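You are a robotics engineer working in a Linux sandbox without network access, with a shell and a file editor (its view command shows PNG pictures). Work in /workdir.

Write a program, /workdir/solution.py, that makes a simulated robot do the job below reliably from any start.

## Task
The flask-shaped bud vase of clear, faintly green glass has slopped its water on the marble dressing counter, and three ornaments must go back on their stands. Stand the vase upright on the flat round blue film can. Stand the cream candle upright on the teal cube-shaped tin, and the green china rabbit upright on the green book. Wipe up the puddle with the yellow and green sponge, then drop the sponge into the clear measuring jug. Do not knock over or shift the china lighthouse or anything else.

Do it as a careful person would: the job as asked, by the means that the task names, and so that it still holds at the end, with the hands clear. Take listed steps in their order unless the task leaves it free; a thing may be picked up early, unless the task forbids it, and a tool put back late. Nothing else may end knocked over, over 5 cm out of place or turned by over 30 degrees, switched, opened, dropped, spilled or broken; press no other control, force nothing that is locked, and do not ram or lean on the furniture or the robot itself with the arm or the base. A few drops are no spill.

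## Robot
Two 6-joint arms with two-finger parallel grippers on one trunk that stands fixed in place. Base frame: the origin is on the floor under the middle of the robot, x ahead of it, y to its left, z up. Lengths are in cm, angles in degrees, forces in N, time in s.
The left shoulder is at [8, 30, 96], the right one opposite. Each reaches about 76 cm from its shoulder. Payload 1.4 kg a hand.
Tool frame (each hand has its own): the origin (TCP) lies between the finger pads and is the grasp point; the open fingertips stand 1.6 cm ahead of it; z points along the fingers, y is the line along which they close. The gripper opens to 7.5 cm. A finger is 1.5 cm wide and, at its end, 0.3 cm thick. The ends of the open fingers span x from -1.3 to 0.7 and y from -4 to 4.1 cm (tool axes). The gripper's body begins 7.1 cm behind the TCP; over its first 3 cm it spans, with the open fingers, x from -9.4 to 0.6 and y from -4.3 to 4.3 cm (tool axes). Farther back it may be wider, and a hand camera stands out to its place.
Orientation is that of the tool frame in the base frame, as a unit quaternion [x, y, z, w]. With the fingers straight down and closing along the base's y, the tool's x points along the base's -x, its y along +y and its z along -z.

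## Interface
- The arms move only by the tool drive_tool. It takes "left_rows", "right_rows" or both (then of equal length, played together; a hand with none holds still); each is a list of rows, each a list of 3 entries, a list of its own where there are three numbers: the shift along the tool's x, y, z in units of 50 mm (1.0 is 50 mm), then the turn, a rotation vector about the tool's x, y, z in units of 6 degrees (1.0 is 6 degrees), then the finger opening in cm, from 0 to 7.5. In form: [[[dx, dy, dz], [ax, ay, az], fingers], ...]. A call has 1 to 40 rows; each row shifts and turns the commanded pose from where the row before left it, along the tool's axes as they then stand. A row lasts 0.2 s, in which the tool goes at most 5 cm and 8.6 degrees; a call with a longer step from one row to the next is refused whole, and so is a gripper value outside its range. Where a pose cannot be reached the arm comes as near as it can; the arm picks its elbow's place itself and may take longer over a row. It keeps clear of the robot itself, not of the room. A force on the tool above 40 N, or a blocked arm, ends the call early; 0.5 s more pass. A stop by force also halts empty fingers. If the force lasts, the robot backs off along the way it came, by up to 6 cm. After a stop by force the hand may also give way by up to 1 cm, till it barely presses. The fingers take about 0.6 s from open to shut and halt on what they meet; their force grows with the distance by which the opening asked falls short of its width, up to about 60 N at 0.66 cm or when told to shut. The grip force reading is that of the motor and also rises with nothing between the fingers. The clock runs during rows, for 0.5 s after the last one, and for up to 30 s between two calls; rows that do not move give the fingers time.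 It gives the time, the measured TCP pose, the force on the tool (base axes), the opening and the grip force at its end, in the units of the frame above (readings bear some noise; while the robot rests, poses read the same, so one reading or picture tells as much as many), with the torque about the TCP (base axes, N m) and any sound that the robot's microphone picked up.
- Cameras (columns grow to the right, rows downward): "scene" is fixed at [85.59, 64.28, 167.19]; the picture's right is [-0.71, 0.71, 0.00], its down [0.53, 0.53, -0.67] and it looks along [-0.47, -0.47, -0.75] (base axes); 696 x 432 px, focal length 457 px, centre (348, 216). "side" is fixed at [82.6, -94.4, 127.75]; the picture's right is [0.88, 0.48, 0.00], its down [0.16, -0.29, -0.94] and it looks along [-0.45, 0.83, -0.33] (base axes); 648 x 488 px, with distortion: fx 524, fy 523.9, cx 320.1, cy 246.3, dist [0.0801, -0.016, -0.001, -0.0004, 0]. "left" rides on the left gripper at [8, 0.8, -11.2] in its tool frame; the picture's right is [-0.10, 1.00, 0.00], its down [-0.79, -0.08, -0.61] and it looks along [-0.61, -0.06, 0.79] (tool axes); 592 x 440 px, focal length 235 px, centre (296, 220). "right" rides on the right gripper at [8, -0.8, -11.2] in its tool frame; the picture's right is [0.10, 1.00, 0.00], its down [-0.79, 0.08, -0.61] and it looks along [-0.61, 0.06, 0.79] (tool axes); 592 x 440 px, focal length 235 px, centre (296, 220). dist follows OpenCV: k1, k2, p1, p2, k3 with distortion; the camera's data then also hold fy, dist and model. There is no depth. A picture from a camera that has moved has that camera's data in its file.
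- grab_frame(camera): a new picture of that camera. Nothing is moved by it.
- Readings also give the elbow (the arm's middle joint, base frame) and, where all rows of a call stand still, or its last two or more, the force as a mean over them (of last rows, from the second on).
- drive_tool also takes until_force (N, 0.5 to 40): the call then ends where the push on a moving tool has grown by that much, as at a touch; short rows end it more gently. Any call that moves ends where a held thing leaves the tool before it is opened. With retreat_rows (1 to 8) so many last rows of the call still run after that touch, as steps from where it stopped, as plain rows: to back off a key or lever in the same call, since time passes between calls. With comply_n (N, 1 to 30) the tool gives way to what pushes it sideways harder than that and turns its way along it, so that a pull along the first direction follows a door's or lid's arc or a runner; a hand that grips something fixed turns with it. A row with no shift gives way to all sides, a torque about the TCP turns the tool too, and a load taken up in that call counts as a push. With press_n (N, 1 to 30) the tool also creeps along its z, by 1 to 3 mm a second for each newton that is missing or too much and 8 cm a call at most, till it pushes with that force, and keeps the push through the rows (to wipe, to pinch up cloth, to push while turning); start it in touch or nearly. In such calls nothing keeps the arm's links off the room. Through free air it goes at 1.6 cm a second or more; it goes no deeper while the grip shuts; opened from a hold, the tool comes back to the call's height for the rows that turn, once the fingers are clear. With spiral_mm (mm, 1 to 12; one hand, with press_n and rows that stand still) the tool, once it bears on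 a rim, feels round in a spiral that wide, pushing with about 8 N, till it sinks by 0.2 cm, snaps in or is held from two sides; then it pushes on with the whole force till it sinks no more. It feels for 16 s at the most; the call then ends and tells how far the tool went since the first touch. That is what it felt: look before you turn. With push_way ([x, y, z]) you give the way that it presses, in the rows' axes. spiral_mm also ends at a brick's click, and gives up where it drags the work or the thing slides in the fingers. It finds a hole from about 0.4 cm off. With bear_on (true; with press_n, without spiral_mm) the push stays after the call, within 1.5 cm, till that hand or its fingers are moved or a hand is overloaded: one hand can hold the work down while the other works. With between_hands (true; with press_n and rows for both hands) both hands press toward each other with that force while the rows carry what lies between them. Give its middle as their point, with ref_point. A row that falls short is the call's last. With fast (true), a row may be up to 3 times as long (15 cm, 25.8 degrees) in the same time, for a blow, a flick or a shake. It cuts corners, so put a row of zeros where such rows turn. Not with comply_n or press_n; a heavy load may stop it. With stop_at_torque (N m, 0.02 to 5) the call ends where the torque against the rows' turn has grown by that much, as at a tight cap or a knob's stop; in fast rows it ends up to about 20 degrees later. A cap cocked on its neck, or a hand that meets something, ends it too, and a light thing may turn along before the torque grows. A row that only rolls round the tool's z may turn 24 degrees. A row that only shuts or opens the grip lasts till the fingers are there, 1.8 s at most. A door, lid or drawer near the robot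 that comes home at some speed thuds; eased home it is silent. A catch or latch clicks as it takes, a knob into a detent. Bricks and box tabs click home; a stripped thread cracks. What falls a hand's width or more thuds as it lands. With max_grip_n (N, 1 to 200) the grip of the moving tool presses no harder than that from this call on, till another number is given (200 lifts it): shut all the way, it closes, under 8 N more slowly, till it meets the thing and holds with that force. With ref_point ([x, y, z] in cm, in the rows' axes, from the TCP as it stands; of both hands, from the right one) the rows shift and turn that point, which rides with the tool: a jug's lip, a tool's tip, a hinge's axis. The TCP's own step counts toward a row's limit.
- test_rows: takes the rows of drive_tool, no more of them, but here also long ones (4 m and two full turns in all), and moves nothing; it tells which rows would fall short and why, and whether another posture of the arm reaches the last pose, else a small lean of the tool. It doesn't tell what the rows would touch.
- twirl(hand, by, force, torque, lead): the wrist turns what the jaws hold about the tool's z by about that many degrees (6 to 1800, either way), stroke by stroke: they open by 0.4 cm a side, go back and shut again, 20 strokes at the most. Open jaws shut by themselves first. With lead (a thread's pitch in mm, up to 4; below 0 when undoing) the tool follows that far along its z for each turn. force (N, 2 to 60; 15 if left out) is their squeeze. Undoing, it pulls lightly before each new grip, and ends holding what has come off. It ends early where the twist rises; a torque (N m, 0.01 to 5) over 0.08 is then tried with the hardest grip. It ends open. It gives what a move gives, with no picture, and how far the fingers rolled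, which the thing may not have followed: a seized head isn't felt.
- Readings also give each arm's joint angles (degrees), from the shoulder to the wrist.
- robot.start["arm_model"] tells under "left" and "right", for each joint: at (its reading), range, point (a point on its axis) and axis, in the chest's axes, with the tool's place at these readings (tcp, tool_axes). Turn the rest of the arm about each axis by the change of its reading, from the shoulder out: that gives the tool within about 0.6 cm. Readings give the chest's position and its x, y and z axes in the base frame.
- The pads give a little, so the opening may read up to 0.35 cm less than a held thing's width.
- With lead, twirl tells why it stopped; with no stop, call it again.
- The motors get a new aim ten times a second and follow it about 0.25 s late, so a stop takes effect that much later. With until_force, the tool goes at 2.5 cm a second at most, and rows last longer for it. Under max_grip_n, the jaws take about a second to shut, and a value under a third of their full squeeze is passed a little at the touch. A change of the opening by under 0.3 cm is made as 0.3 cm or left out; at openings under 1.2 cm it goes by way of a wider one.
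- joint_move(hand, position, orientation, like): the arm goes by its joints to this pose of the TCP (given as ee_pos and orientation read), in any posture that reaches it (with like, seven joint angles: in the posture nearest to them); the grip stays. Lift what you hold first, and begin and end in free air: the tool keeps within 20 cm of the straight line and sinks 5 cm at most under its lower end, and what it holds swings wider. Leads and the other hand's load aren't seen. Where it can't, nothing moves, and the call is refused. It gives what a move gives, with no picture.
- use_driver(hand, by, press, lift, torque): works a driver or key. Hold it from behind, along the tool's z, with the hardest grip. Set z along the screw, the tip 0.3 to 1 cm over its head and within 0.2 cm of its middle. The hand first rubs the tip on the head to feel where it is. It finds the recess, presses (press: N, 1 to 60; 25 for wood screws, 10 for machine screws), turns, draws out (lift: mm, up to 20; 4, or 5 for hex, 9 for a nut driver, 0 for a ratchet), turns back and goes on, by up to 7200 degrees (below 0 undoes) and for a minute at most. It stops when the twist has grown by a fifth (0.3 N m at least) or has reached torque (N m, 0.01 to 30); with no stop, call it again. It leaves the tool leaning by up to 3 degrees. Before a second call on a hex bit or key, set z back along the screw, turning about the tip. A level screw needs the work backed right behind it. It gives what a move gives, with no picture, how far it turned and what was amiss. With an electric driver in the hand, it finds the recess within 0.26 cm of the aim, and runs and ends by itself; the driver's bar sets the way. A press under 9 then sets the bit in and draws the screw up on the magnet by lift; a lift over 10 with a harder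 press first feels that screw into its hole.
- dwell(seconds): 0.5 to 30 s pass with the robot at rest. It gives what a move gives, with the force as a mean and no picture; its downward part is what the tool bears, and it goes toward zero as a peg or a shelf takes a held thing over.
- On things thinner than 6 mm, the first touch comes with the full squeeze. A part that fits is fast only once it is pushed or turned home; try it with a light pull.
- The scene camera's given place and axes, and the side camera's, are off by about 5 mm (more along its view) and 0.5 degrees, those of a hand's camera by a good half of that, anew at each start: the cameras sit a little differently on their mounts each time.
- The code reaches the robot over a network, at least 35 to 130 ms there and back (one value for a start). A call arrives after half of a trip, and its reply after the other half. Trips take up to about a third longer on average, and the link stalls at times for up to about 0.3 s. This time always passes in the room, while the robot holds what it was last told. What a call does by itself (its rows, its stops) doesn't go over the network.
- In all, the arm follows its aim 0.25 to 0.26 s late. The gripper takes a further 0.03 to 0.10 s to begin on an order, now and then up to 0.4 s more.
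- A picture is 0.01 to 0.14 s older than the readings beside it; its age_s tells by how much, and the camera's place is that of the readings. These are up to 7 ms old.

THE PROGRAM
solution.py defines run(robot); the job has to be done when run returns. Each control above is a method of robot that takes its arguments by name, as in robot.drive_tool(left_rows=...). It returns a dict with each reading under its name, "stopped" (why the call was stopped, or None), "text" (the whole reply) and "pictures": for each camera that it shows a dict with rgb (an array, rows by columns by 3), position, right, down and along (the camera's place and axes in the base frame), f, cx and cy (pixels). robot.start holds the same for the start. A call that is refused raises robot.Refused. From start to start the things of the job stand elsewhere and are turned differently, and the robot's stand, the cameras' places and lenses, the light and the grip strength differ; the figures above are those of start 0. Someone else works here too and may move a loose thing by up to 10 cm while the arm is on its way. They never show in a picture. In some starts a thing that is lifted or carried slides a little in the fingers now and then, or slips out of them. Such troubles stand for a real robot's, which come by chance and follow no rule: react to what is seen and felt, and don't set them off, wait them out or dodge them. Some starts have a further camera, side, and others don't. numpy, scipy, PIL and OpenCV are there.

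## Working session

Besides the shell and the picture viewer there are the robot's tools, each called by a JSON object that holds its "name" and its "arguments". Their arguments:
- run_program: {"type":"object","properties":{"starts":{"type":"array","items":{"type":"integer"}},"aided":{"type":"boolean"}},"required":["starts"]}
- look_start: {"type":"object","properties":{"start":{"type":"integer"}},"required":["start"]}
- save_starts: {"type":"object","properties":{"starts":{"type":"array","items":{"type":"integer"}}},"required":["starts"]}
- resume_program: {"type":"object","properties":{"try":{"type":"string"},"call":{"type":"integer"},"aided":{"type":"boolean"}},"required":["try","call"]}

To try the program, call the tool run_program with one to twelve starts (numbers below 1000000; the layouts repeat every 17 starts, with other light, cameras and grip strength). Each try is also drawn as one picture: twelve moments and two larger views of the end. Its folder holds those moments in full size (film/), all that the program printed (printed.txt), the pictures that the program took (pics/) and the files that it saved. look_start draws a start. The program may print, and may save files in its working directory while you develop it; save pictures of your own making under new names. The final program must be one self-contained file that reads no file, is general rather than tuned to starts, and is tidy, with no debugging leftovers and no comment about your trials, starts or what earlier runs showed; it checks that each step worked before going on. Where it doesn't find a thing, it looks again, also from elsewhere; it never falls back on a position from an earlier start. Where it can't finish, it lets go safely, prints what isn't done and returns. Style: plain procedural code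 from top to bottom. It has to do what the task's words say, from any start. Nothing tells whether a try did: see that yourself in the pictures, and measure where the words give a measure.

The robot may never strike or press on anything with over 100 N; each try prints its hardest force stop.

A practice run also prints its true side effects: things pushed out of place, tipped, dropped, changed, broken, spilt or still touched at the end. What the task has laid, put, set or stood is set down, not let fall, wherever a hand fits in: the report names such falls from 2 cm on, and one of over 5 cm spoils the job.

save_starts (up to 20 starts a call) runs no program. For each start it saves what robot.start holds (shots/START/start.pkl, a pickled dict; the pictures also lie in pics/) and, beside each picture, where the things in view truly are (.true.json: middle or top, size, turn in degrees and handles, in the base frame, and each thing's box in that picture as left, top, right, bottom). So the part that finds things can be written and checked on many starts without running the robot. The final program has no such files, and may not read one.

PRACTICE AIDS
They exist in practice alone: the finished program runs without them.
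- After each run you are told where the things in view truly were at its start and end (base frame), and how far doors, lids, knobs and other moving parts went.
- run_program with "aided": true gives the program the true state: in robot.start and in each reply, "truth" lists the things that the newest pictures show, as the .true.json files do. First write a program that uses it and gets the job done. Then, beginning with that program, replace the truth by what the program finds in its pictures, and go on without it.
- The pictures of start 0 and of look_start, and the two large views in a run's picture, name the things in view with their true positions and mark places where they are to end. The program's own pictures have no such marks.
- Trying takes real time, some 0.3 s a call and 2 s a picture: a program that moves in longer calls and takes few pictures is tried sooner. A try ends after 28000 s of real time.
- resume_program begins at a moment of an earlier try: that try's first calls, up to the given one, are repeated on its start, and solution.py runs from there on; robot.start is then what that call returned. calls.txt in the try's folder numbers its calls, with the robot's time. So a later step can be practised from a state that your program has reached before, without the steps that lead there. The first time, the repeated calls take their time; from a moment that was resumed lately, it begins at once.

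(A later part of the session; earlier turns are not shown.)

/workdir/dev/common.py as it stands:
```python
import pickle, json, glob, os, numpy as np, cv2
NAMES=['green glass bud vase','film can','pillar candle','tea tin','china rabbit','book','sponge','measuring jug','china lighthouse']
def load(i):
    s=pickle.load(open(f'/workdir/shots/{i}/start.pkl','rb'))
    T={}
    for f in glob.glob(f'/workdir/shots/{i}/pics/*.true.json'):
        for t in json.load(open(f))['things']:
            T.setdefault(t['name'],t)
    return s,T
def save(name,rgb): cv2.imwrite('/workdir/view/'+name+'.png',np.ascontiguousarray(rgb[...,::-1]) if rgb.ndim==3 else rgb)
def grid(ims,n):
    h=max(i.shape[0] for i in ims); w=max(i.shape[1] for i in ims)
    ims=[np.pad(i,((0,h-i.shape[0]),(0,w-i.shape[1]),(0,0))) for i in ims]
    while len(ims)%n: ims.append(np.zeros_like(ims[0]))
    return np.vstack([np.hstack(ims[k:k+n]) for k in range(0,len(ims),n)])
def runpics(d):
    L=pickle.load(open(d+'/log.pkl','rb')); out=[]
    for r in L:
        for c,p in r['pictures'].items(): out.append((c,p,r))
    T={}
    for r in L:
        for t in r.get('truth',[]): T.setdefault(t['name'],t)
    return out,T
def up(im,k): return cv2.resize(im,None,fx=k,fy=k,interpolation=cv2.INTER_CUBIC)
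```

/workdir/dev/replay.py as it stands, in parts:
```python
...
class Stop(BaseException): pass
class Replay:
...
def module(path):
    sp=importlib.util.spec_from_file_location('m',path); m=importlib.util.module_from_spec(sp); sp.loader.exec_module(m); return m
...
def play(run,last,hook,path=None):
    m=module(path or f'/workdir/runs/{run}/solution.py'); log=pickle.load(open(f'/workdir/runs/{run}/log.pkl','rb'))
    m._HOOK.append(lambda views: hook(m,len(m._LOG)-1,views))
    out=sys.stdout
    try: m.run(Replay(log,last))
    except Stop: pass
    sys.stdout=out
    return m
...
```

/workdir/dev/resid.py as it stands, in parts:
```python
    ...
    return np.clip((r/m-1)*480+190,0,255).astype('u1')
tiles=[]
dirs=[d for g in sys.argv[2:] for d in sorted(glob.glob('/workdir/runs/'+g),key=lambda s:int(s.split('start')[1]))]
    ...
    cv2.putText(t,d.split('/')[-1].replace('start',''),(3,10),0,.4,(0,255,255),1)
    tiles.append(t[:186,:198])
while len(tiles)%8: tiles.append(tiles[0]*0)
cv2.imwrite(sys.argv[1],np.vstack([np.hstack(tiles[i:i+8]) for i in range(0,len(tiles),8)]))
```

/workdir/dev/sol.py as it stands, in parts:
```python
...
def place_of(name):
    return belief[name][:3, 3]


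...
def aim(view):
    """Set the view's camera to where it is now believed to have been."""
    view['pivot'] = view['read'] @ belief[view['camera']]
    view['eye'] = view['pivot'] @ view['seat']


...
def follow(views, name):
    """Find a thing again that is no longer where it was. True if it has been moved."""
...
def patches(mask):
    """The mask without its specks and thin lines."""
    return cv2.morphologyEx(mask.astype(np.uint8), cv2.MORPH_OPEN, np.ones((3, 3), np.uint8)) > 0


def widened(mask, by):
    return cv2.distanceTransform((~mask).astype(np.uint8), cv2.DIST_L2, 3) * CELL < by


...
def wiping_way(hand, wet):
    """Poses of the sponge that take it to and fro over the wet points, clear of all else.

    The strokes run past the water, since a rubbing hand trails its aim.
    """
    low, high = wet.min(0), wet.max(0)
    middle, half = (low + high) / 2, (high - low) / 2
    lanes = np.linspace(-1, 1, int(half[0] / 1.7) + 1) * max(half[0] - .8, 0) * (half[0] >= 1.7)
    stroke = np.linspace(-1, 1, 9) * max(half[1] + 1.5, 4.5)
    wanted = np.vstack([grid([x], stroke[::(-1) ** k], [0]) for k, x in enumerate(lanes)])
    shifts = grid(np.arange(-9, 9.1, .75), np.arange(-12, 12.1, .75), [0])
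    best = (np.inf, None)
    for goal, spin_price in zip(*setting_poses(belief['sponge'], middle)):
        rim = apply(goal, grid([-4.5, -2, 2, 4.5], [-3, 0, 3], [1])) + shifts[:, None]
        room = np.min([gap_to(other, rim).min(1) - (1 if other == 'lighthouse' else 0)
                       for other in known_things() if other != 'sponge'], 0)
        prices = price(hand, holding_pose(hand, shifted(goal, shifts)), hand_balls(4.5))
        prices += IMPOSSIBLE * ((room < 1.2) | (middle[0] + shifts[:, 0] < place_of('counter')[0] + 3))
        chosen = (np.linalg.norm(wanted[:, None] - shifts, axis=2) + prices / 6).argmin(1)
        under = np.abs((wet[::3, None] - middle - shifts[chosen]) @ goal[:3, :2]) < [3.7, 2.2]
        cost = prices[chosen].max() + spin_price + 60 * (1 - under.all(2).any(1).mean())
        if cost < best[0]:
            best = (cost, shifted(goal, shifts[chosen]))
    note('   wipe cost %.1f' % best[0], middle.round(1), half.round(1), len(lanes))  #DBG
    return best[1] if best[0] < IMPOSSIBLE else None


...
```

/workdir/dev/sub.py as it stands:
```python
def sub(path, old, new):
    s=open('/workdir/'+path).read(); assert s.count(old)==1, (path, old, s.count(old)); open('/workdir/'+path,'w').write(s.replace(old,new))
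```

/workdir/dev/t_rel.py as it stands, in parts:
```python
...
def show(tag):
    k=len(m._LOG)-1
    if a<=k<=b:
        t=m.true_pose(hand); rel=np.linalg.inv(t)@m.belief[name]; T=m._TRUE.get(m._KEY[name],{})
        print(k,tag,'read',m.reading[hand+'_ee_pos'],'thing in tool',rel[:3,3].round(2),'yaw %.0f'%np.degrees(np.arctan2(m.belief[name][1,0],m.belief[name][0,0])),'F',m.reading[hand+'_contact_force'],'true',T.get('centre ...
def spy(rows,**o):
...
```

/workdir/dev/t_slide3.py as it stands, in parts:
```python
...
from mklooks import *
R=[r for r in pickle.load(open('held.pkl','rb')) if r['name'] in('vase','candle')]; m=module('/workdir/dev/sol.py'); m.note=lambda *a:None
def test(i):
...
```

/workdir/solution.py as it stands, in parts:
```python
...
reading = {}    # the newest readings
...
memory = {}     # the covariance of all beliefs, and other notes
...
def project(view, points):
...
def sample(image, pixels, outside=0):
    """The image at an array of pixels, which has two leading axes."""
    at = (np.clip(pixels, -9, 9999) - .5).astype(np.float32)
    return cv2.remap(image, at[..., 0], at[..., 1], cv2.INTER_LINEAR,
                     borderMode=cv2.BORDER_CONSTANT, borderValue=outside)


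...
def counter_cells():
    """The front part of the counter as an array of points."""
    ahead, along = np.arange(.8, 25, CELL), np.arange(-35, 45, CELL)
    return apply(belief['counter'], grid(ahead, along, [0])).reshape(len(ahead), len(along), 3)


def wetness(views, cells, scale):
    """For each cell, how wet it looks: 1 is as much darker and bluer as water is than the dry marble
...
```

{"name": "run_program", "arguments": {"starts": [92,93,94,97], "aided": true}}

```text
start 92: the program ran to its end; ended at 276 s after 212 calls; force stops 0; side effects: none; picture: runs/025_start92/film.png
truly, at the start (base frame, cm): green glass bud vase middle [54.4, -12.8, 87.5], turned 109.0 degrees; film can middle [53.9, 9.9, 82.0], turned 178.0 degrees; pillar candle middle [40.9, -9.8, 86.0], turned -97.0 degrees; tea tin middle [52.9, -30.4, 85.0], turned 170.0 degrees; china rabbit middle [40.2, -26.8, 86.0], turned -159.0 degrees; book middle [48.4, -49.6, 82.3], turned 48.0 degrees; sponge middle [41.6, 24.3, 82.7]; measuring jug middle [42.2, 48.4, 88.3], turned 144.0 degrees; china lighthouse middle [56.2, -3.2, 87.3], turned 168.0 degrees; penlight battery middle [67.0, 29.8, 82.1], turned 0.0 degrees; penlight battery middle [67.0, 33.8, 82.1], turned 0.0 degrees; battery tray middle [67.0, 36.0, 81.6], turned -90.0 degrees; penlight battery middle [67.0, 37.8, 82.1], turned 0.0 degrees; penlight battery middle [67.0, 41.8, 82.1], turned 0.0 degrees; certificate card middle [66.0, 15.0, 81.2], turned -86.0 degrees; photo scanner scan key middle [65.0, -21.0, 86.4], slid to -0.0 (shut 0.0, open 0.4)
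truly, at the end (base frame, cm): green glass bud vase middle [54.2, 10.5, 89.4], turned 118.0 degrees; film can middle [53.9, 9.9, 82.0], turned 177.0 degrees; pillar candle middle [53.2, -30.7, 94.0], turned -98.0 degrees; tea tin middle [52.9, -30.4, 85.0], turned 170.0 degrees; china rabbit middle [49.2, -50.1, 88.5], turned -160.0 degrees; book middle [48.4, -49.6, 82.3], turned 48.0 degrees; sponge middle [43.0, 47.3, 86.2]; measuring jug middle [42.2, 48.4, 88.3], turned 144.0 degrees; china lighthouse middle [56.2, -3.2, 87.3], turned 168.0 degrees
truly, parts that move: photo scanner scan key slides from 0 (shut) to 4 (open) mm: -0 at the start, -0 to -0 on the way, -0 at the end; photo scanner lamp carriage slides from 0 (shut) to 230 (open) mm: 0 at the start, 0 to 0 on the way, 0 at the end; keepsakes top drawer slides from 0 (shut) to 360 (open) mm: 0 at the start, 0 to 0 on the way, 0 at the end; photo scanner lid turns from 0 (shut) to 100 (open) degrees: -0 at the start, -0 to -0 on the way, -0 at the end; keepsakes second drawer slides from 0 (shut) to 360 (open) mm: 0 at the start, 0 to 0 on the way, 0 at the end; hair dryer switch turns from 0 (shut) to 100 (open) degrees: 0 at the start, 0 to 0 on the way, 0 at the end; packing top drawer slides from 0 (shut) to 360 (open) mm: 0 at the start, 0 to 0 on the way, 0 at the end; moisture meter power key slides from 0 (shut) to 4 (open) mm: -0 at the start, -0 to -0 on the way, -0 at the end
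All done.
calls 213 cpu 74 sim 273.7

start 93: the program ran to its end; ended at 276 s after 222 calls; force stops 0; side effects: none; picture: runs/025_start93/film.png
truly, at the start (base frame, cm): green glass bud vase middle [59.9, 0.8, 87.5], turned -5.0 degrees; film can middle [59.1, 15.4, 82.0], turned 86.0 degrees; pillar candle middle [44.1, -5.6, 86.0], turned 166.0 degrees; tea tin middle [59.1, -20.5, 85.0], turned -2.0 degrees; china rabbit middle [47.4, -22.4, 86.0], turned -25.0 degrees; book middle [46.7, -50.8, 82.3], turned -52.0 degrees; sponge middle [45.1, 31.9, 82.7]; measuring jug middle [52.1, 46.5, 88.3], turned 174.0 degrees; china lighthouse middle [53.4, -11.3, 87.3], turned 87.0 degrees; photo scanner scan key middle [70.0, -21.0, 86.4], slid to -0.0 (shut 0.0, open 0.4); mounted photo middle [70.5, -36.0, 81.1], turned -93.0 degrees; penlight battery middle [72.0, 29.8, 82.1], turned 0.0 degrees; penlight battery middle [72.0, 33.8, 82.1], turned 0.0 degrees; battery tray middle [72.0, 36.0, 81.6], turned -90.0 degrees; penlight battery middle [72.0, 37.8, 82.1], turned 0.0 degrees; penlight battery middle [72.0, 41.8, 82.1], turned 0.0 degrees
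truly, at the end (base frame, cm): green glass bud vase middle [59.8, 15.7, 89.4], turned -3.0 degrees; film can middle [59.1, 15.4, 82.0], turned 86.0 degrees; pillar candle middle [60.0, -20.7, 94.0], turned 166.0 degrees; tea tin middle [59.1, -20.5, 85.0], turned -2.0 degrees; china rabbit middle [47.2, -51.7, 88.5], turned -26.0 degrees; book middle [46.7, -50.8, 82.3], turned -52.0 degrees; sponge middle [53.0, 46.8, 86.2]; measuring jug middle [52.1, 46.5, 88.3], turned 174.0 degrees; china lighthouse middle [53.4, -11.3, 87.3], turned 87.0 degrees
truly, parts that move: photo scanner scan key slides from 0 (shut) to 4 (open) mm: -0 at the start, -0 to -0 on the way, -0 at the end; photo scanner lamp carriage slides from 0 (shut) to 230 (open) mm: 0 at the start, 0 to 0 on the way, 0 at the end; keepsakes top drawer slides from 0 (shut) to 360 (open) mm: 0 at the start, 0 to 0 on the way, 0 at the end; photo scanner lid turns from 0 (shut) to 100 (open) degrees: -0 at the start, -0 to -0 on the way, -0 at the end; moisture meter power key slides from 0 (shut) to 4 (open) mm: -0 at the start, -0 to -0 on the way, -0 at the end; packing top drawer slides from 0 (shut) to 360 (open) mm: 0 at the start, 0 to 0 on the way, 0 at the end
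[12]    FAIL close_in vase
All done.
calls 223 cpu 76 sim 274.5

start 94: the program ran to its end; ended at 265 s after 222 calls; force stops 0; side effects: none; picture: runs/025_start94/film.png
truly, at the start (base frame, cm): green glass bud vase middle [65.2, 4.8, 87.5], turned -107.0 degrees; film can middle [65.0, 17.0, 82.0], turned 0.0 degrees; pillar candle middle [50.1, -10.7, 86.0], turned 80.0 degrees; tea tin middle [62.8, -22.9, 85.0], turned 108.0 degrees; china rabbit middle [51.2, -24.9, 86.0], turned -67.0 degrees; book middle [55.7, -43.4, 82.3], turned -40.0 degrees; sponge middle [49.5, 25.0, 82.7]; measuring jug middle [58.7, 46.3, 88.3], turned 88.0 degrees; china lighthouse middle [59.1, -10.5, 87.3], turned 160.0 degrees; photo scanner scan key middle [75.0, -21.0, 86.4], slid to -0.0 (shut 0.0, open 0.4); mounted photo middle [75.5, -36.0, 81.1], turned -93.0 degrees; penlight battery middle [77.0, 29.8, 82.1], turned 0.0 degrees; penlight battery middle [77.0, 33.8, 82.1], turned 0.0 degrees; battery tray middle [77.0, 36.0, 81.6], turned -90.0 degrees; penlight battery middle [77.0, 37.8, 82.1], turned 0.0 degrees; penlight battery middle [77.0, 41.8, 82.1], turned 0.0 degrees
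truly, at the end (base frame, cm): green glass bud vase middle [66.0, 17.0, 89.4], turned -107.0 degrees; film can middle [65.0, 17.0, 82.0], turned 0.0 degrees; pillar candle middle [63.4, -22.9, 94.0], turned 80.0 degrees; tea tin middle [62.8, -22.9, 85.0], turned 108.0 degrees; china rabbit middle [55.4, -43.9, 88.5], turned -67.0 degrees; book middle [55.7, -43.4, 82.3], turned -40.0 degrees; sponge middle [58.2, 44.6, 86.2]; measuring jug middle [58.7, 46.3, 88.3], turned 88.0 degrees; china lighthouse middle [59.1, -10.5, 87.3], turned 160.0 degrees
truly, parts that move: photo scanner scan key slides from 0 (shut) to 4 (open) mm: -0 at the start, -0 to -0 on the way, -0 at the end; keepsakes top drawer slides from 0 (shut) to 360 (open) mm: 0 at the start, 0 to 0 on the way, 0 at the end; photo scanner lamp carriage slides from 0 (shut) to 230 (open) mm: 0 at the start, 0 to 0 on the way, 0 at the end; photo scanner lid turns from 0 (shut) to 100 (open) degrees: -0 at the start, -0 to -0 on the way, -0 at the end; moisture meter power key slides from 0 (shut) to 4 (open) mm: -0 at the start, -0 to -0 on the way, -0 at the end; packing top drawer slides from 0 (shut) to 360 (open) mm: 0 at the start, 0 to 0 on the way, 0 at the end
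All done.
calls 223 cpu 75 sim 263.8

start 97: the program ran to its end; ended at 263 s after 221 calls; force stops 0; side effects: none; picture: runs/025_start97/film.png
truly, at the start (base frame, cm): green glass bud vase middle [47.2, 3.1, 87.5], turned -52.0 degrees; film can middle [60.0, 22.0, 82.0], turned 0.0 degrees; pillar candle middle [42.1, -11.9, 86.0], turned 178.0 degrees; tea tin middle [59.6, -15.7, 85.0], turned -76.0 degrees; china rabbit middle [46.2, -19.1, 86.0], turned 88.0 degrees; book middle [52.2, -42.1, 82.3], turned -88.0 degrees; sponge middle [48.2, 28.7, 82.7]; measuring jug middle [48.3, 56.1, 88.3], turned 169.0 degrees; china lighthouse middle [61.3, 1.3, 87.3], turned -165.0 degrees; mounted photo middle [70.5, -31.0, 81.1], turned -93.0 degrees; photo scanner scan key middle [70.0, -16.0, 86.4], slid to -0.0 (shut 0.0, open 0.4); penlight battery middle [72.0, 34.8, 82.1], turned 0.0 degrees; certificate card middle [71.0, 20.0, 81.2], turned -86.0 degrees; certificate card middle [71.0, 20.0, 81.1], turned -90.0 degrees; penlight battery middle [72.0, 38.8, 82.1], turned 0.0 degrees; battery tray middle [72.0, 41.0, 81.6], turned -90.0 degrees
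truly, at the end (base frame, cm): green glass bud vase middle [60.7, 22.4, 89.4], turned -52.0 degrees; film can middle [60.0, 22.0, 82.0], turned 0.0 degrees; pillar candle middle [59.9, -15.8, 94.0], turned -131.0 degrees; tea tin middle [59.6, -15.7, 85.0], turned -76.0 degrees; china rabbit middle [51.9, -42.9, 88.5], turned 87.0 degrees; book middle [52.2, -42.1, 82.3], turned -88.0 degrees; sponge middle [48.5, 55.2, 86.2]; measuring jug middle [48.3, 56.1, 88.3], turned 169.0 degrees; china lighthouse middle [61.3, 1.3, 87.3], turned -165.0 degrees
truly, parts that move: photo scanner scan key slides from 0 (shut) to 4 (open) mm: -0 at the start, -0 to -0 on the way, -0 at the end; keepsakes top drawer slides from 0 (shut) to 360 (open) mm: 0 at the start, 0 to 0 on the way, 0 at the end; photo scanner lamp carriage slides from 0 (shut) to 230 (open) mm: 0 at the start, 0 to 0 on the way, 0 at the end; photo scanner lid turns from 0 (shut) to 100 (open) degrees: -0 at the start, -0 to -0 on the way, -0 at the end; packing top drawer slides from 0 (shut) to 360 (open) mm: 0 at the start, 0 to 0 on the way, 0 at the end; hair dryer switch turns from 0 (shut) to 100 (open) degrees: 0 at the start, 0 to 0 on the way, 0 at the end
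All done.
calls 222 cpu 75 sim 260.2
```

```bash
cd /workdir && cp dev/final_v2.py solution.py && sed -i 's/^K=11/K=int(__import__("os").environ.get("K",11))/; s/t\[:186,:198\]/t[:17*K-1,:18*K]/; s/%8/%N/; s/i+8/i+N/; s/len(tiles),8)/len(tiles),N)/; s/^tiles=\[\]/tiles=[]; N=88\/\/K/' dev/resid.py && K=20 python3 dev/resid.py view/resid.png '024_start9[2347]' '025_*'; grep -h -E "wipe|water left|wiped" runs/025_*/notes.txt | cut -c1-200
```

```text
[169]    wipe cost 2.5 [40.9  9.1 81. ] [4.1 4.1 0. ] 3
[173]    wipe cost 2.4 [40.9  9.1 81. ] [4.1 4.1 0. ] 3
[181]    wiped [38.46  4.47 83.22] w 4.0 g 8.5 F [-2.8, 7.3, 6.8] true [38.7, 5.6, 82.6] tilt None foot 84.3
[190]    water left 0.0 seen 1.00
[180]    wipe cost 3.1 [45.9  9.  81. ] [4.4 4.3 0. ] 3
[184]    wipe cost 2.6 [45.9  9.  81. ] [4.4 4.3 0. ] 3
[191]    wiped [43.68  3.51 83.21] w 4.13 g 8.1 F [-4.0, 6.6, 5.8] true [43.9, 4.8, 82.6] tilt None foot 84.3
[200]    water left 0.0 seen 1.00
[177]    wipe cost 3.7 [50.   9.4 81. ] [4.3 4.4 0. ] 3
[182]    wipe cost 2.7 [50.   9.4 81. ] [4.3 4.4 0. ] 3
[190]    wiped [48.31  5.18 82.93] w 4.28 g 7.3 F [-5.9, 9.7, 7.2] true [50.0, 4.9, 82.6] tilt None foot 84.3
[199]    water left 0.0 seen 1.00
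[180]    wipe cost 0.6 [45.5 14.2 81.1] [4.6 4.  0. ] 3
[184]    wipe cost 0.6 [45.5 14.2 81.1] [4.6 4.  0. ] 3
[190]    wiped [44.45  9.6  82.89] w 4.33 g 7.4 F [-3.1, 5.8, 6.6] true [44.3, 10.5, 82.6] tilt None foot 84.3
[199]    water left 0.0 seen 1.00
```

View /workdir/view/resid.png

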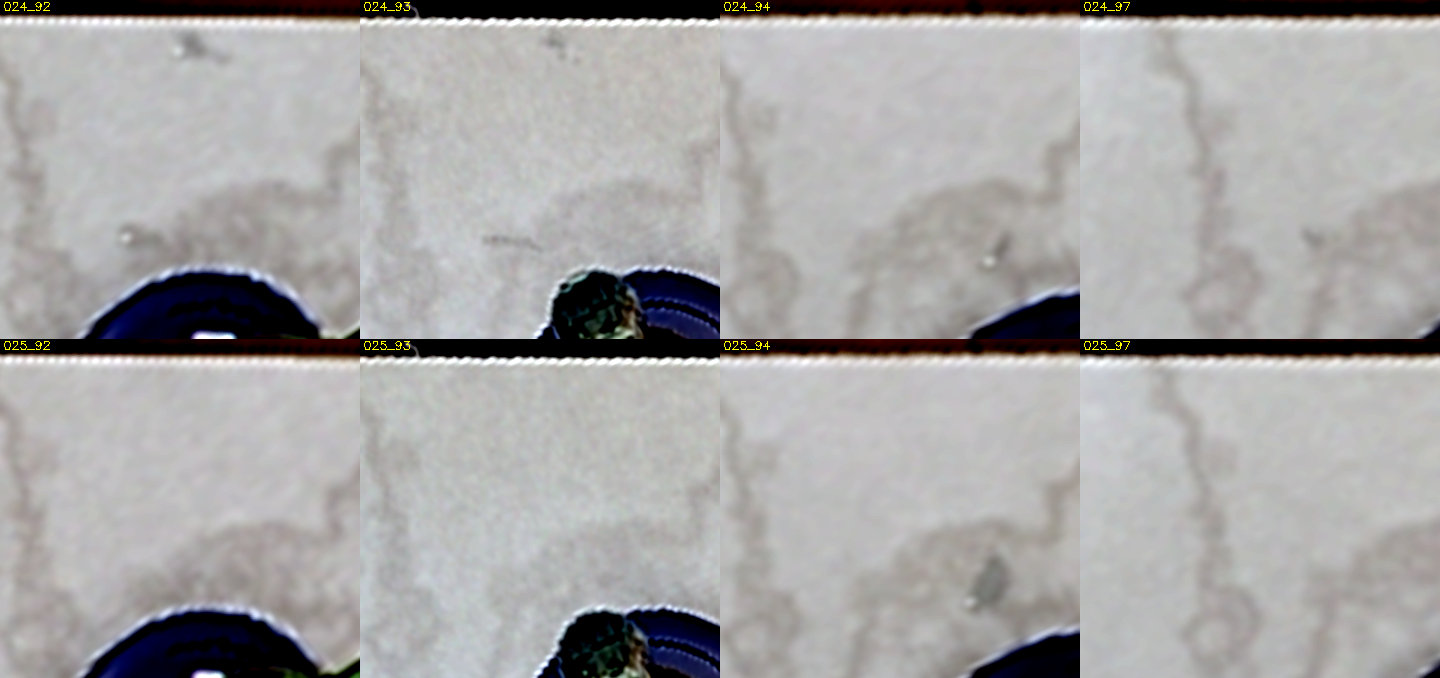

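```bash
cd /workdir/dev && cat replay.py | head -40; cat > t_left2.py <<'E'
"""t_left2.py RUN.. : per view, the top view and wetness at the check after wiping"""
from replay import *
import cv2
ims=[]
for run in sys.argv[1:]:
    m=module(f'/workdir/runs/{run}/solution.py'); log=pickle.load(open(f'/workdir/runs/{run}/log.pkl','rb'))
    so=sys.stdout; orig=m.water_left
    def wl(views,puddle):
        cells=m.counter_cells(); i,j=np.argwhere(puddle).mean(0).astype(int); sl=(slice(0,68),slice(j-34,j+34))
        pickle.dump(dict(views=views,puddle=puddle,belief=m.belief,memory=m.memory,reading=m.reading,holding=m.holding),open(f'/tmp/wl_{run}.pkl','wb'))
        row=[]
        for vs in [[v] for v in views]+[views]:
            wet,seen=m.wetness(vs,cells,2.5)
            im=np.clip(wet*160+60,0,255).astype(np.uint8); im=np.dstack([im,im,np.where(seen,im,120)]).astype(np.uint8)
            top=m.sample(vs[0]['rgb'],m.project(vs[0],cells)).astype('f4')[sl]
            top=np.clip((top/np.percentile(top.reshape(-1,3),70,axis=0)-1)*480+190,0,255).astype('u1')
            t=cv2.resize(np.vstack([top,im[sl]]),None,fx=4,fy=4,interpolation=cv2.INTER_LINEAR)
            cv2.putText(t,vs[0]['camera'] if len(vs)==1 else 'all',(3,12),0,.5,(255,255,0),1); row.append(t)
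        ims.append(np.hstack(row)); raise Stop()
    m.water_left=wl
    try: m.run(Replay(log))
    except Stop: pass
    sys.stdout=so
W=max(i.shape[1] for i in ims)
cv2.imwrite('/workdir/view/a.png',np.vstack([np.pad(i,((0,0),(0,W-i.shape[1]),(0,0))) for i in ims])[...,::-1])
E
python3 t_left2.py 025_start94 2>&1 | tail -5; sed -n '/PLAN sponge/,$p' ../runs/025_start94/notes.txt | cut -c1-170 | head -30
```

```text
"""replay.py RUN CALL [CALL..]: replays a run with its own solution.py, draws looks that end at these calls."""
import sys, pickle, importlib.util, numpy as np, cv2
sys.path.insert(0,'/workdir/dev')
import common as C
class Stop(BaseException): pass
class Replay:
    class Refused(Exception): pass
    def __init__(s,log,last=1e9): s.log=log; s.k=0; s.start=log[0][2]; s.last=last
    def nxt(s,name,**k):
        s.k+=1
        if s.k>=len(s.log) or s.k>s.last: raise Stop()
        n,a,r=s.log[s.k]
        if n!=name or a.get('camera')!=k.get('camera'): print('DIVERGED at',s.k); raise Stop()
        if isinstance(r,str): raise s.Refused(r)
        return r
    def drive_tool(s,**k): return s.nxt('drive_tool',**k)
    def grab_frame(s,**k): return s.nxt('grab_frame',**k)
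    def joint_move(s,**k): return s.nxt('joint_move',**k)
    def dwell(s,**k): return s.nxt('dwell',**k)
def module(path):
    sp=importlib.util.spec_from_file_location('m',path); m=importlib.util.module_from_spec(sp); sp.loader.exec_module(m); return m
def overlay(m,view,k=1):
    im=cv2.resize(view['rgb'],None,fx=k,fy=k,interpolation=cv2.INTER_CUBIC)
    for n in ['counter']+m.known_things():
        pts,nr=m.edge_of(view,n,m.belief[n],60*k) if n=='counter' else m.outline(view,[m.apply(m.belief[n],p) for p in m.SHAPES[n]],70*k)
        for u in m.project(view,pts)*k:
            if 0<=u[0]<im.shape[1] and 0<=u[1]<im.shape[0]: im[int(u[1]),int(u[0])]=(255,0,0)
    return im
def play(run,last,hook,path=None):
    m=module(path or f'/workdir/runs/{run}/solution.py'); log=pickle.load(open(f'/workdir/runs/{run}/log.pkl','rb'))
    m._HOOK.append(lambda views: hook(m,len(m._LOG)-1,views))
    out=sys.stdout
    try: m.run(Replay(log,last))
    except Stop: pass
    sys.stdout=out
    return m
if __name__=='__main__':
    want={}
    for a in sys.argv[2:]:
        k,_,c=a.partition(':'); want[int(k)]=c
[160] PLAN sponge left cost 8.2 heading 30 tilt 21 
[160]    way left [46.2 23.6 89.6] worst 0.0
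[164]   look lescsi  book:1.0 can:0.9 tin:0.9 spon:0.9[-1.1,-0.3,-0.2] rabb:0.5 vase:0.9 cand:0.7 ligh:0.6 jug:0.7[-1.,-0.5,-0.,] | [0.9 0.6 0.9] [ 1.5 -0.  -1.1]
[164]    entry 0 [-0.83  0.54 -2.17]
[164]    line up [-0.83  0.54 -2.17]
[165]    line up [-0.13 -0.29 -0.4 ]
[166]    line up [-0.02 -0.02 -0.17]
[167]   look le  can:0.9 spon:1.0[-1.3,-0.3,-0.2] | [1.  0.5 0.8] [ 1.6 -0.2 -0.8]
[167]    entry 1 [-0.05 -0.22 -0.19]
[167]    line up [-0.05 -0.22 -0.19]
[168]   look le  can:0.9 spon:1.0[-1.3,-0.3,-0.2] jug:0.3[-1.,-0.5,-0.,] | [1.  0.5 0.8] [ 1.6 -0.2 -0.8]
[168]    entry 2 [-0.05 -0.22 -2.09]
[170]   look le  can:0.9 spon:1.0[-1.3,-0.2,-0.2] | [0.9 0.4 0.7] [ 1.4 -0.3 -0.8]
[170]    entry 3 [-0.1   0.13 -1.92]
[172]   look le  can:0.9 spon:1.0[-1.3,-0.2,-0.2] | [0.8 0.4 0.6] [ 1.2 -0.  -0.7]
[172]    entry 4 [ 0.   -0.04 -0.03]
[172]    before grip [47.81 24.51 83.29] w 7.45 g 0.1 F [-4.0, 0.2, 1.4] 
[173]    gripped [47.83 24.51 83.04] w 4.55 g 6.2 F [-2.2, -0.2, 1.2] 
[177]   look lescsi  book:1.0 can:0.9 tin:0.9 spon:0.8[-1.1,-0.,-0.5] rabb:0.5 vase:0.9 cand:0.7 ligh:0.6 jug:0.7[-1.,-0.5,-0.,] | [0.9 0.5 0.6] [ 1.1  0.4 -0.8] lean 2
[177]    lifted [47.23 24.57 85.27] w 4.25 g 5.7 F [0.3, 0.4, -2.2] true [49.0, 25.2, 84.5] tilt None foot 86.4
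[177]    wipe cost 3.7 [50.   9.4 81. ] [4.3 4.4 0. ] 3
[177]    way left [46.2  3.1 86.9] worst 1.0
[182]   look lescsi  book:1.0 can:0.9 tin:0.9 spon:0.8[-1.1,-0.1,0.1] rabb:0.6 vase:0.9 cand:0.6 ligh:0.7 jug:0.7[-1.,-0.5,-0.,] | [0.7 0.5 0. ] [-0.6  1.7 -0.5] lean 2
[182]    wipe cost 2.7 [50.   9.4 81. ] [4.3 4.4 0. ] 3
[182]    way left [46.1  3.7 85.6] worst 0.7
[185]    lower 0.38 [45.94  3.81 84.75] w 4.25 g 6.5 F [5.1, -2.9, 0.0] true [47.2, 3.0, 83.2] tilt None foot 85.2
[186]    lower 0.08 [46.02  3.79 84.45] w 4.25 g 5.2 F [2.6, -2.1, 0.7] true [47.3, 2.9, 82.9] tilt None foot 84.9
[187]    lower -0.13 [46.14  3.71 84.23] w 4.25 g 6.1 F [1.8, -2.1, 2.0] true [47.4, 2.8, 82.8] tilt None foot 84.7
[188]    lower -0.42 [46.19  3.67 83.93] w 4.25 g 6.7 F [-3.8, 1.5, 2.5] true [47.4, 2.8, 82.7] tilt None foot 84.4
[190]    wiped [48.31  5.18 82.93] w 4.28 g 7.3 F [-5.9, 9.7, 7.2] true [50.0, 4.9, 82.6] tilt None foot 84.3
```

View /workdir/view/a.png

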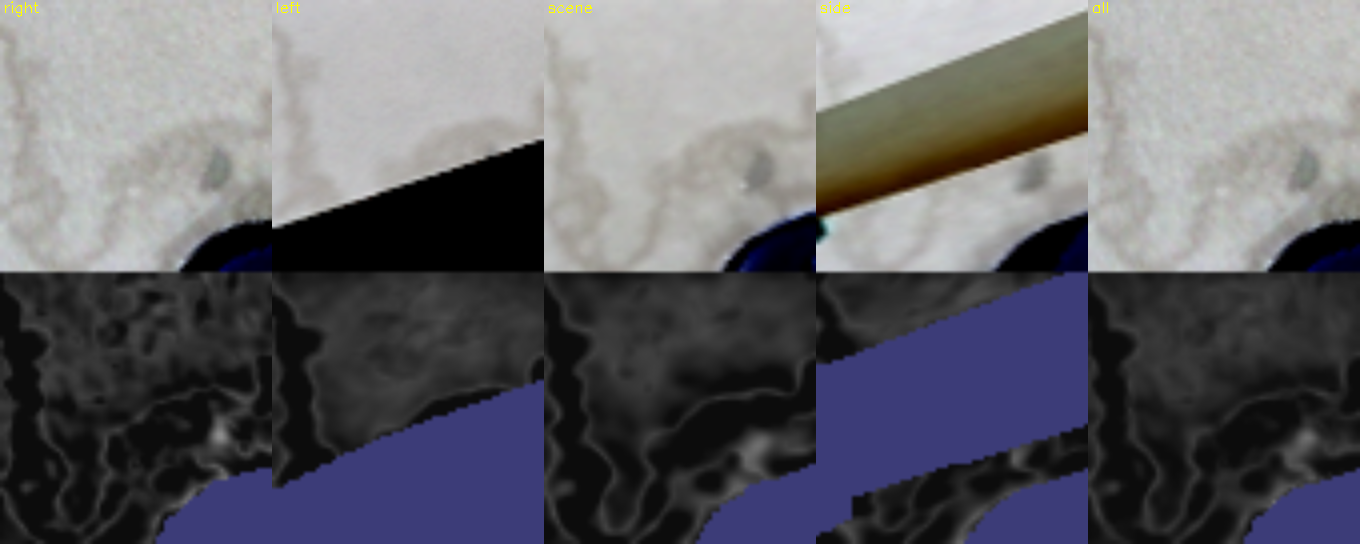

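```bash
cd /workdir/dev && nproc && mkdir -p wl && cat > mkwl.py <<'E'
"""mkwl.py RUN : saves the inputs of every water_left call, and the wiping ways"""
from replay import *
import copy
run=sys.argv[1]
m=module(f'/workdir/runs/{run}/solution.py'); log=pickle.load(open(f'/workdir/runs/{run}/log.pkl','rb'))
m.NO_SIDE='NO_SIDE = True' in open(f'/workdir/runs/{run}/solution.py').read()
so=sys.stdout; orig=m.water_left; ow=m.wiping_way; out=[]; ways=[]
def wl(views,puddle):
    out.append(copy.deepcopy(dict(views=views,puddle=puddle,belief=m.belief,memory={k:v for k,v in m.memory.items()},reading={k:v for k,v in m.reading.items() if k!='pictures'},holding=m.holding,ways=ways)))
    return orig(views,puddle)
def ww(hand,wet):
    w=ow(hand,wet); ways.append((hand,wet,w)); return w
m.water_left=wl; m.wiping_way=ww
try: m.run(Replay(log))
except Stop: pass
sys.stdout=so
pickle.dump(out,open(f'wl/{run}.pkl','wb')); print(run,len(out))
E
ls -d ../runs/{015,016,017,019,022,023,025}_* | while read d; do [ -f $d/log.pkl ] && basename $d; done > /tmp/list; wc -l /tmp/list; export OMP_NUM_THREADS=1 OPENBLAS_NUM_THREADS=1; time (cat /tmp/list | timeout 570 xargs -P $(nproc) -n 1 python3 mkwl.py 2>&1 | tr '\n' ';' | cut -c1-1500)
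```

```text
2
29 /tmp/list
[7]    find book 1 0.91 [ 59.3 -51.7  81. ];[7]    find can 1 0.64 [66. 16. 81.];[7]    find tin 1 0.58 [ 64.3 -24.7  81. ];[7]    find sponge 1 0.97 [51.3 24.3 81. ];[7]    find vase 1 0.89 [63.   4.3 81. ];[7]    find book 3 0.92 [ 59.1 -51.3  81. ];[7]    find can 3 0.76 [66.1 16.3 81. ];[7]    find tin 3 0.70 [ 64.1 -24.   81. ];[7]    find sponge 3 0.88 [51.1 24.7 81. ];[7]    find rabbit 3 0.27 [ 49.1 -22.6  81. ];[7]    find vase 3 0.72 [62.8  4.7 81. ];[7]    find candle 3 0.70 [55.7 -3.3 81. ];[7]    find lighthouse 3 0.57 [ 64.4 -11.3  81. ];[7]    find jug 3 0.69 [55.4 48.6 81. ];[7]    find rabbit 3 0.28 [ 49.1 -22.6  81. ];[7]    puddle [51.1  8.3 81. ] core 0.55 area 58.125;[7]   look lerisc  book:1.0[,1.1,-1.,-0.,] can:0.8[,1.,-0.6,-0.,] tin:0.8[,1.1,-0.8,0.,] spon:1.0 rabb:0.4[,0.7,-1.,,0.,] vase:0.8[,0.9,-0.6,-0.,] cand:0.8[,1.,-0.6,-0.,] ligh:0.7[,1.,-0.7,0.1] jug:0.8[,0.9,-0.8,-0.,] | [ 0.5 -0.3  1.1] [-0.5 -1.1  1.2];[7] PLAN vase left cost 1.5 heading -40 tilt 56 ;[7]    way left [56.  10.6 95.5] worst 0.0;[10]    follow rabbit was 0.37/1.37 new 0.26 [ 0.   0.4 -0. ];[10]   look lesc  book:1.0[,1.,-1.1,-0.,] can:0.8[,0.9,-0.6,-0.1] tin:0.8[,1.1,-0.8,0.,] spon:1.0 rabb:0.4[,0.9,-0.6,0.,] vase:0.8[,0.8,-0.6,0.,] cand:0.8[,0.9,-0.6,-0.,] ligh:0.7[,1.,-0.7,0.1] jug:0.9[,0.9,-0.8,-0.,] | [-0.   0.4  1. ] [-0.8  0.7  1. ];[12]   look le  rabb:0.5[,0.8,-0.7,0.,] vase:0.6[,0.9,-0.6,0.,] cand:0.9[,0.9,-0.6,-0.,] ligh:0.9[,1.,-0.7,0.1] | [-0.1  0.5  1.1] [-0.6  0.9ls: cannot access '../runs/015_*': No such file or directory

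real	9m30.016s
user	8m56.493s
sys	0m12.833s
```

```bash
cd /workdir/dev && ls wl && cat > t_left3.py <<'E'
from replay import *
import glob
m=module('/workdir/dev/sol.py'); tiles=[]
for f in sorted(glob.glob('wl/*.pkl')):
    for k,d in enumerate(pickle.load(open(f,'rb'))):
        for name in ('belief','memory','reading','holding'): getattr(m,name).clear(); getattr(m,name).update(d[name])
        wet,seen=m.wetness(d['views'],m.counter_cells(),2.5); near=m.widened(d['puddle'],4)
        hand,_,w=d['ways'][-1]; yaw=np.degrees(np.arctan2(w[0,1,0],w[0,0,0]))
        print(f[3:-4],k,'yaw %.0f'%((yaw+90)%180-90),'x',(w[:,0,3].min()-m.place_of('counter')[0]).round(1),(w[:,0,3].max()-m.place_of('counter')[0]).round(1),'y',w[:,1,3].min().round(1),w[:,1,3].max().round(1),[round((m.patches(wet>t)&near).sum()/16,1) for t in (.5,.4,.35,.3,.25,.2)])
E
python3 t_left3.py | sed 's/np.float64//g'
```

```text
016_start100005.pkl
016_start130003.pkl
016_start170007.pkl
016_start180008.pkl
016_start230012.pkl
016_start260015.pkl
016_start270016.pkl
016_start310019.pkl
016_start320020.pkl
016_start350023.pkl
016_start420029.pkl
016_start100005 0 yaw -19 x 4.5 9.7 y -0.0 13.5 [(0.0), (0.0), (0.0), (0.0), (0.0), (0.6)]
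016_start130003 0 yaw -10 x 4.1 9.3 y 5.7 14.7 [(0.0), (0.0), (0.0), (0.0), (0.0), (0.0)]
016_start170007 0 yaw 65 x 4.2 8.7 y 4.6 13.6 [(0.0), (0.6), (1.3), (2.0), (2.4), (3.2)]
016_start180008 0 yaw 71 x 4.4 8.9 y 9.9 18.9 [(0.0), (0.0), (0.0), (0.0), (0.0), (0.0)]
016_start230012 0 yaw -26 x 4.6 9.1 y -1.0 8.0 [(0.0), (0.0), (0.0), (0.0), (0.0), (0.0)]
016_start260015 0 yaw 69 x 4.1 7.8 y -1.1 9.4 [(0.0), (0.0), (0.0), (0.0), (0.0), (0.0)]
016_start270016 0 yaw 78 x 4.7 10.0 y 4.9 15.4 [(7.3), (9.1), (9.9), (10.9), (12.7), (13.4)]Traceback (most recent call last):
  File "/workdir/dev/t_left3.py", line 8, in <module>
    hand,_,w=d['ways'][-1]; yaw=np.degrees(np.arctan2(w[0,1,0],w[0,0,0]))
                                                      ~^^^^^^^
TypeError: 'NoneType' object is not subscriptable
```

```bash
cd /workdir/dev && export OMP_NUM_THREADS=1 OPENBLAS_NUM_THREADS=1 && python3 mkwl.py 025_start94 | tail -1 && sed -i "s/hand,_,w=d\['ways'\]\[-1\]/hand,_,w=[x for x in d['ways'] if x[2] is not None][-1]/" t_left3.py && python3 t_left3.py | sed 's/np.float64//g' | tail -7 && python3 - <<'E'
import pickle,numpy as np
d=pickle.load(open('wl/025_start94.pkl','rb'))[0]
h,wet,w=d['ways'][-1]
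print(w[:,:2,3].round(1).tolist()); print('can',d['belief']['can'][:3,3],'edge',d['belief']['counter'][:3,3])
L=pickle.load(open('../runs/025_start94/log.pkl','rb'))
for i in (188,189,190):
    n,k,r=L[i]; print(i,n,len(k['left_rows']),r['left_ee_pos'],r['left_orientation'],[t['centre'] for t in r['truth'] if t['name']=='sponge'],r['text'][:300].replace('\n',' | '))
E
(for r in 025_start92 025_start93 025_start97 $(grep -E '^(017|023|019)' /tmp/list); do python3 mkwl.py $r >/dev/null 2>&1; done &) 
```

```text
025_start94 1
016_start270016 2 yaw 78 x 4.8 10.0 y 4.9 15.4 [(7.6), (9.6), (10.7), (11.6), (12.9), (13.6)]
016_start270016 3 yaw 78 x 4.8 10.0 y 4.9 15.4 [(6.6), (9.4), (10.1), (10.8), (12.8), (13.9)]
016_start310019 0 yaw 74 x 4.5 9.0 y 2.6 13.8 [(0.1), (0.3), (0.4), (0.5), (0.5), (0.9)]
016_start320020 0 yaw 71 x 4.3 8.8 y 9.6 18.6 [(0.0), (0.0), (0.0), (0.0), (0.0), (0.0)]
016_start350023 0 yaw -19 x 4.1 9.3 y 4.0 13.0 [(0.0), (0.0), (0.0), (0.0), (0.0), (0.0)]
016_start420029 0 yaw 3 x 4.5 9.0 y 5.5 14.5 [(0.0), (0.0), (0.0), (0.0), (0.0), (0.0)]
025_start94 0 yaw -31 x 3.5 10.3 y 3.4 15.4 [(0.0), (0.0), (0.0), (0.0), (0.0), (0.0)]
[[47.0, 3.4], [47.0, 4.9], [47.0, 6.4], [47.0, 7.9], [47.0, 9.4], [47.0, 10.9], [47.0, 12.4], [47.0, 13.9], [47.0, 15.4], [50.0, 15.4], [50.0, 13.9], [50.0, 12.4], [50.0, 10.9], [50.0, 9.4], [50.0, 7.9], [50.0, 6.4], [50.0, 4.9], [50.0, 3.4], [53.0, 3.4], [53.0, 4.9], [53.7, 6.4], [53.7, 7.9], [53.7, 9.4], [53.0, 10.9], [53.0, 11.6], [52.2, 12.4], [51.5, 13.9]]
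can [64.31970223 16.9695295  80.98154658] edge [4.34365975e+01 3.49982258e-07 8.10284920e+01]
188 drive_tool 1 [46.48, 2.98, 84.17] [0.266, 0.949, -0.046, 0.164] [[47.4, 2.8, 82.7]] time: 213.5 | left_ee_pos: [46.48, 2.98, 84.17] | left_orientation: [0.266, 0.949, -0.046, 0.164] | left_contact_force: [-3.8, 1.5, 2.5] | left_wrist_torque: [0.02, -0.04, 0.06] | left_width: 4.25 | left_grasp_force: 6.7 | left_joint angles: [33.8, 44.2, 0.0, 74.8, 41.4, 90.9, 2.3] | left_elbow: [23.0, 18.59, 114.9
189 drive_tool 40 [52.47, 3.8, 83.43] [0.258, 0.941, -0.03, 0.216] [[53.9, 4.2, 82.6]] time: 222.1 | left_ee_pos: [52.47, 3.8, 83.43] | left_orientation: [0.258, 0.941, -0.03, 0.216] | left_contact_force: [9.6, -1.9, 5.8] | left_wrist_torque: [0.02, 0.07, -0.06] | left_width: 4.28 | left_grasp_force: 7.1 | left_joint angles: [30.5, 51.2, 0.0, 65.1, 38.7, 93.1, -0.9] | left_elbow: [25.51, 18.61, 112.4
190 drive_tool 18 [48.6, 4.5, 83.17] [0.258, 0.945, -0.022, 0.2] [[50.0, 4.9, 82.6]] time: 226.2 | left_ee_pos: [48.6, 4.5, 83.17] | left_orientation: [0.258, 0.945, -0.022, 0.2] | left_contact_force: [-5.9, 9.7, 7.2] | left_wrist_torque: [-0.01, -0.06, -0.08] | left_width: 4.28 | left_grasp_force: 7.3 | left_joint angles: [32.2, 44.3, 0.0, 77.9, 35.0, 94.2, 0.9] | left_elbow: [23.3, 19.11, 114.9] | 
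```

```bash
cd /workdir/dev && cat > /tmp/e.py <<'E'
from sub import sub
sub('src/d_job.py','''    The strokes run past the water, since a rubbing hand trails its aim.
''','''    The strokes run past the water, since a rubbing hand trails its aim. They begin by the can and
    work away from it, so that no water is pushed to where the sponge cannot follow.
''')
sub('src/d_job.py','''    lanes = np.linspace(-1, 1, int(half[0] / 1.7) + 1) * max(half[0] - .8, 0) * (half[0] >= 1.7)
    stroke = np.linspace(-1, 1, 9) * max(half[1] + 1.5, 4.5)
''','''    can_side = -1 if 'can' in belief and place_of('can')[1] < middle[1] else 1
    lanes = np.linspace(1, -1, int(half[0] / 1.7) + 1) * max(half[0] - .8, 0) * (half[0] >= 1.7)
    stroke = np.linspace(can_side, -can_side, 9) * max(half[1] + 1.5, 4.5)
''')
E
PYTHONPATH=. python3 /tmp/e.py; cd ..; sh dev/build.sh; cp dev/sol.py solution.py; grep -n -A16 "^def travel" solution.py; grep -n -A40 "^def find_way" solution.py; grep -n -A28 "^def price(" solution.py
```

```text
1121:def travel(hand, goal):
1122-    """Go round whatever is in the way to the goal; False if there is no way or it was held up."""
1123-    if miss(hand, goal) > 2:
1124-        way = find_way(hand, goal)
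1125-        if way is None or not (carry(hand, way) if hand in holding else drive(hand, way, 3.5)):
1126-            return False
1127-    return move(hand, goal, within=.8)
1128-
1129-
1130-def set_fingers(hand, opening, **options):
1131-    memory['opening'][hand] = opening
1132-    send({hand: [[[0, 0, 0], [0, 0, 0], opening]] * 3}, **options)
1133-
1134-
1135-def backed(pose, distance):
1136-    return pose @ make_pose([0, 0, -distance])
1137-
973:def find_way(hand, goal):
974-    """A short way with room to spare, or None. What is held stays upright, low and over the counter."""
975-    balls, leaning = loaded_balls(hand), 3 if hand in holding else 12
976-    draw = np.random.default_rng(len(reading['text']))
977-    best = np.array([[.25, 0, 0, 0, 0], [.75, 0, 0, 0, 0]])
978-    for spread, share in [(1, 1)] * 3 + [(.8, .3), (.4, .3)] * 4 + [(.15, .5)] * 2:
979-        changes = draw.standard_normal((50, 2, 5)) * (draw.random((50, 2, 5)) < share)
980-        bends = best + spread * changes * [.2, 7, 7, 4, leaning]
981-        bends[0] = best
982-        bends[..., 0] = np.clip(bends[..., 0], 0, 1)
983-        bends[..., 4] = np.clip(bends[..., 4], -3 * leaning, 3 * leaning)
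984-        ways = bent_ways(hand, true_pose(hand), goal, bends)
985-        prices = price(hand, ways, balls)
986-        if hand in holding:
987-            foot = (ways @ holding[hand][1])[..., :3, 3] - place_of('counter')
988-            prices += .2 * np.abs(foot[..., 2] - 2.2) + np.clip(5 - foot[..., 0], 0, 6) ** 2 / 4
989-        steps = np.linalg.norm(np.diff(ways[..., :3, 3], axis=1), axis=-1)
990-        total = ((prices[:, 1:] + 1) * (steps + .3)).sum(1) + .1 * np.abs(bends[..., 4]).sum(1)
991-        k = np.argmin(total)
992-        best = bends[k]
993-    note('   way', hand, goal[:3, 3].round(1), 'worst %.1f' % prices[k, 4:].max())  #DBG
994-    return ways[k, 2::2] if prices[k, 4:].max() < IMPOSSIBLE else None
995-
996-
997-# ---------------------------------------------------------------- moving
998-
999-def put_at(name, spot):
1000-    """Expect the thing, turned as it is, to stand upright on the spot; a look has to confirm it."""
1001-    axes = belief[name][:3, :3]
1002-    adopt(name, make_pose(spot, UP * np.arctan2(axes[1, 0], axes[0, 0])), .5)
1003-    memory['lost'].add(name)
1004-
1005-
1006-def send(rows, **options):
1007-    """Play rows for one or both hands. False if they were cut short."""
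1008-    before = {hand: read_pose(hand) for hand in rows}
1009-    count = max(map(len, rows.values()))
1010-    for some in rows.values():
1011-        some += [[[0, 0, 0], [0, 0, 0], some[-1][2]]] * (count - len(some))
1012-    for first in range(0, count, 40):
1013-        try:
949:def price(hand, poses, balls, leave_out=()):
950-    """What speaks against each pose: little room in the joints, or little room round the hand."""
951-    gap, room = clearance(poses, balls, leave_out), joint_room(hand, poses)
952-    return np.maximum(3.5 - gap, 0) ** 2 / 2 + strain(room) + IMPOSSIBLE * ((gap < .2) | (room < 3))
953-
954-
955-def bent_ways(hand, start, goal, bends):
956-    """Ways from start to goal, each bent at two stops: by share, rise, pull, swerve and lean."""
957-    knots = np.concatenate([np.zeros_like(bends[:, :1]), bends, np.zeros_like(bends[:, :1])], 1)
958-    knots[:, -1, 0] = 1
959-    blend = np.maximum(0, 1 - np.abs(np.linspace(0, 3, 25)[:, None] - np.arange(4)))
960-    share, rise, pull, swerve, lean = np.moveaxis(blend @ knots, -1, 0)[..., None]
961-    places = start[:3, 3] + share * (goal[:3, 3] - start[:3, 3])
962-    out = (places - [6, 30 * SIDE[hand], 0]) * [1, 1, 0]
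963-    out /= np.linalg.norm(out, axis=-1, keepdims=True)
964-    across = np.cross(UP, out)
965-    turns = (Rotation.from_rotvec((-np.radians(lean) * across).reshape(-1, 3)) * Rotation.from_matrix(start[:3, :3])
966-             * Rotation.from_rotvec((share * turn_between(start, goal)).reshape(-1, 3)))
967-    ways = np.tile(np.eye(4), (*places.shape[:2], 1, 1))
968-    ways[..., :3, :3] = turns.as_matrix().reshape(*places.shape, 3)
969-    ways[..., :3, 3] = places + rise * UP - pull * out + swerve * across
970-    return ways
971-
972-
973-def find_way(hand, goal):
974-    """A short way with room to spare, or None. What is held stays upright, low and over the counter."""
975-    balls, leaning = loaded_balls(hand), 3 if hand in holding else 12
976-    draw = np.random.default_rng(len(reading['text']))
977-    best = np.array([[.25, 0, 0, 0, 0], [.75, 0, 0, 0, 0]])
```

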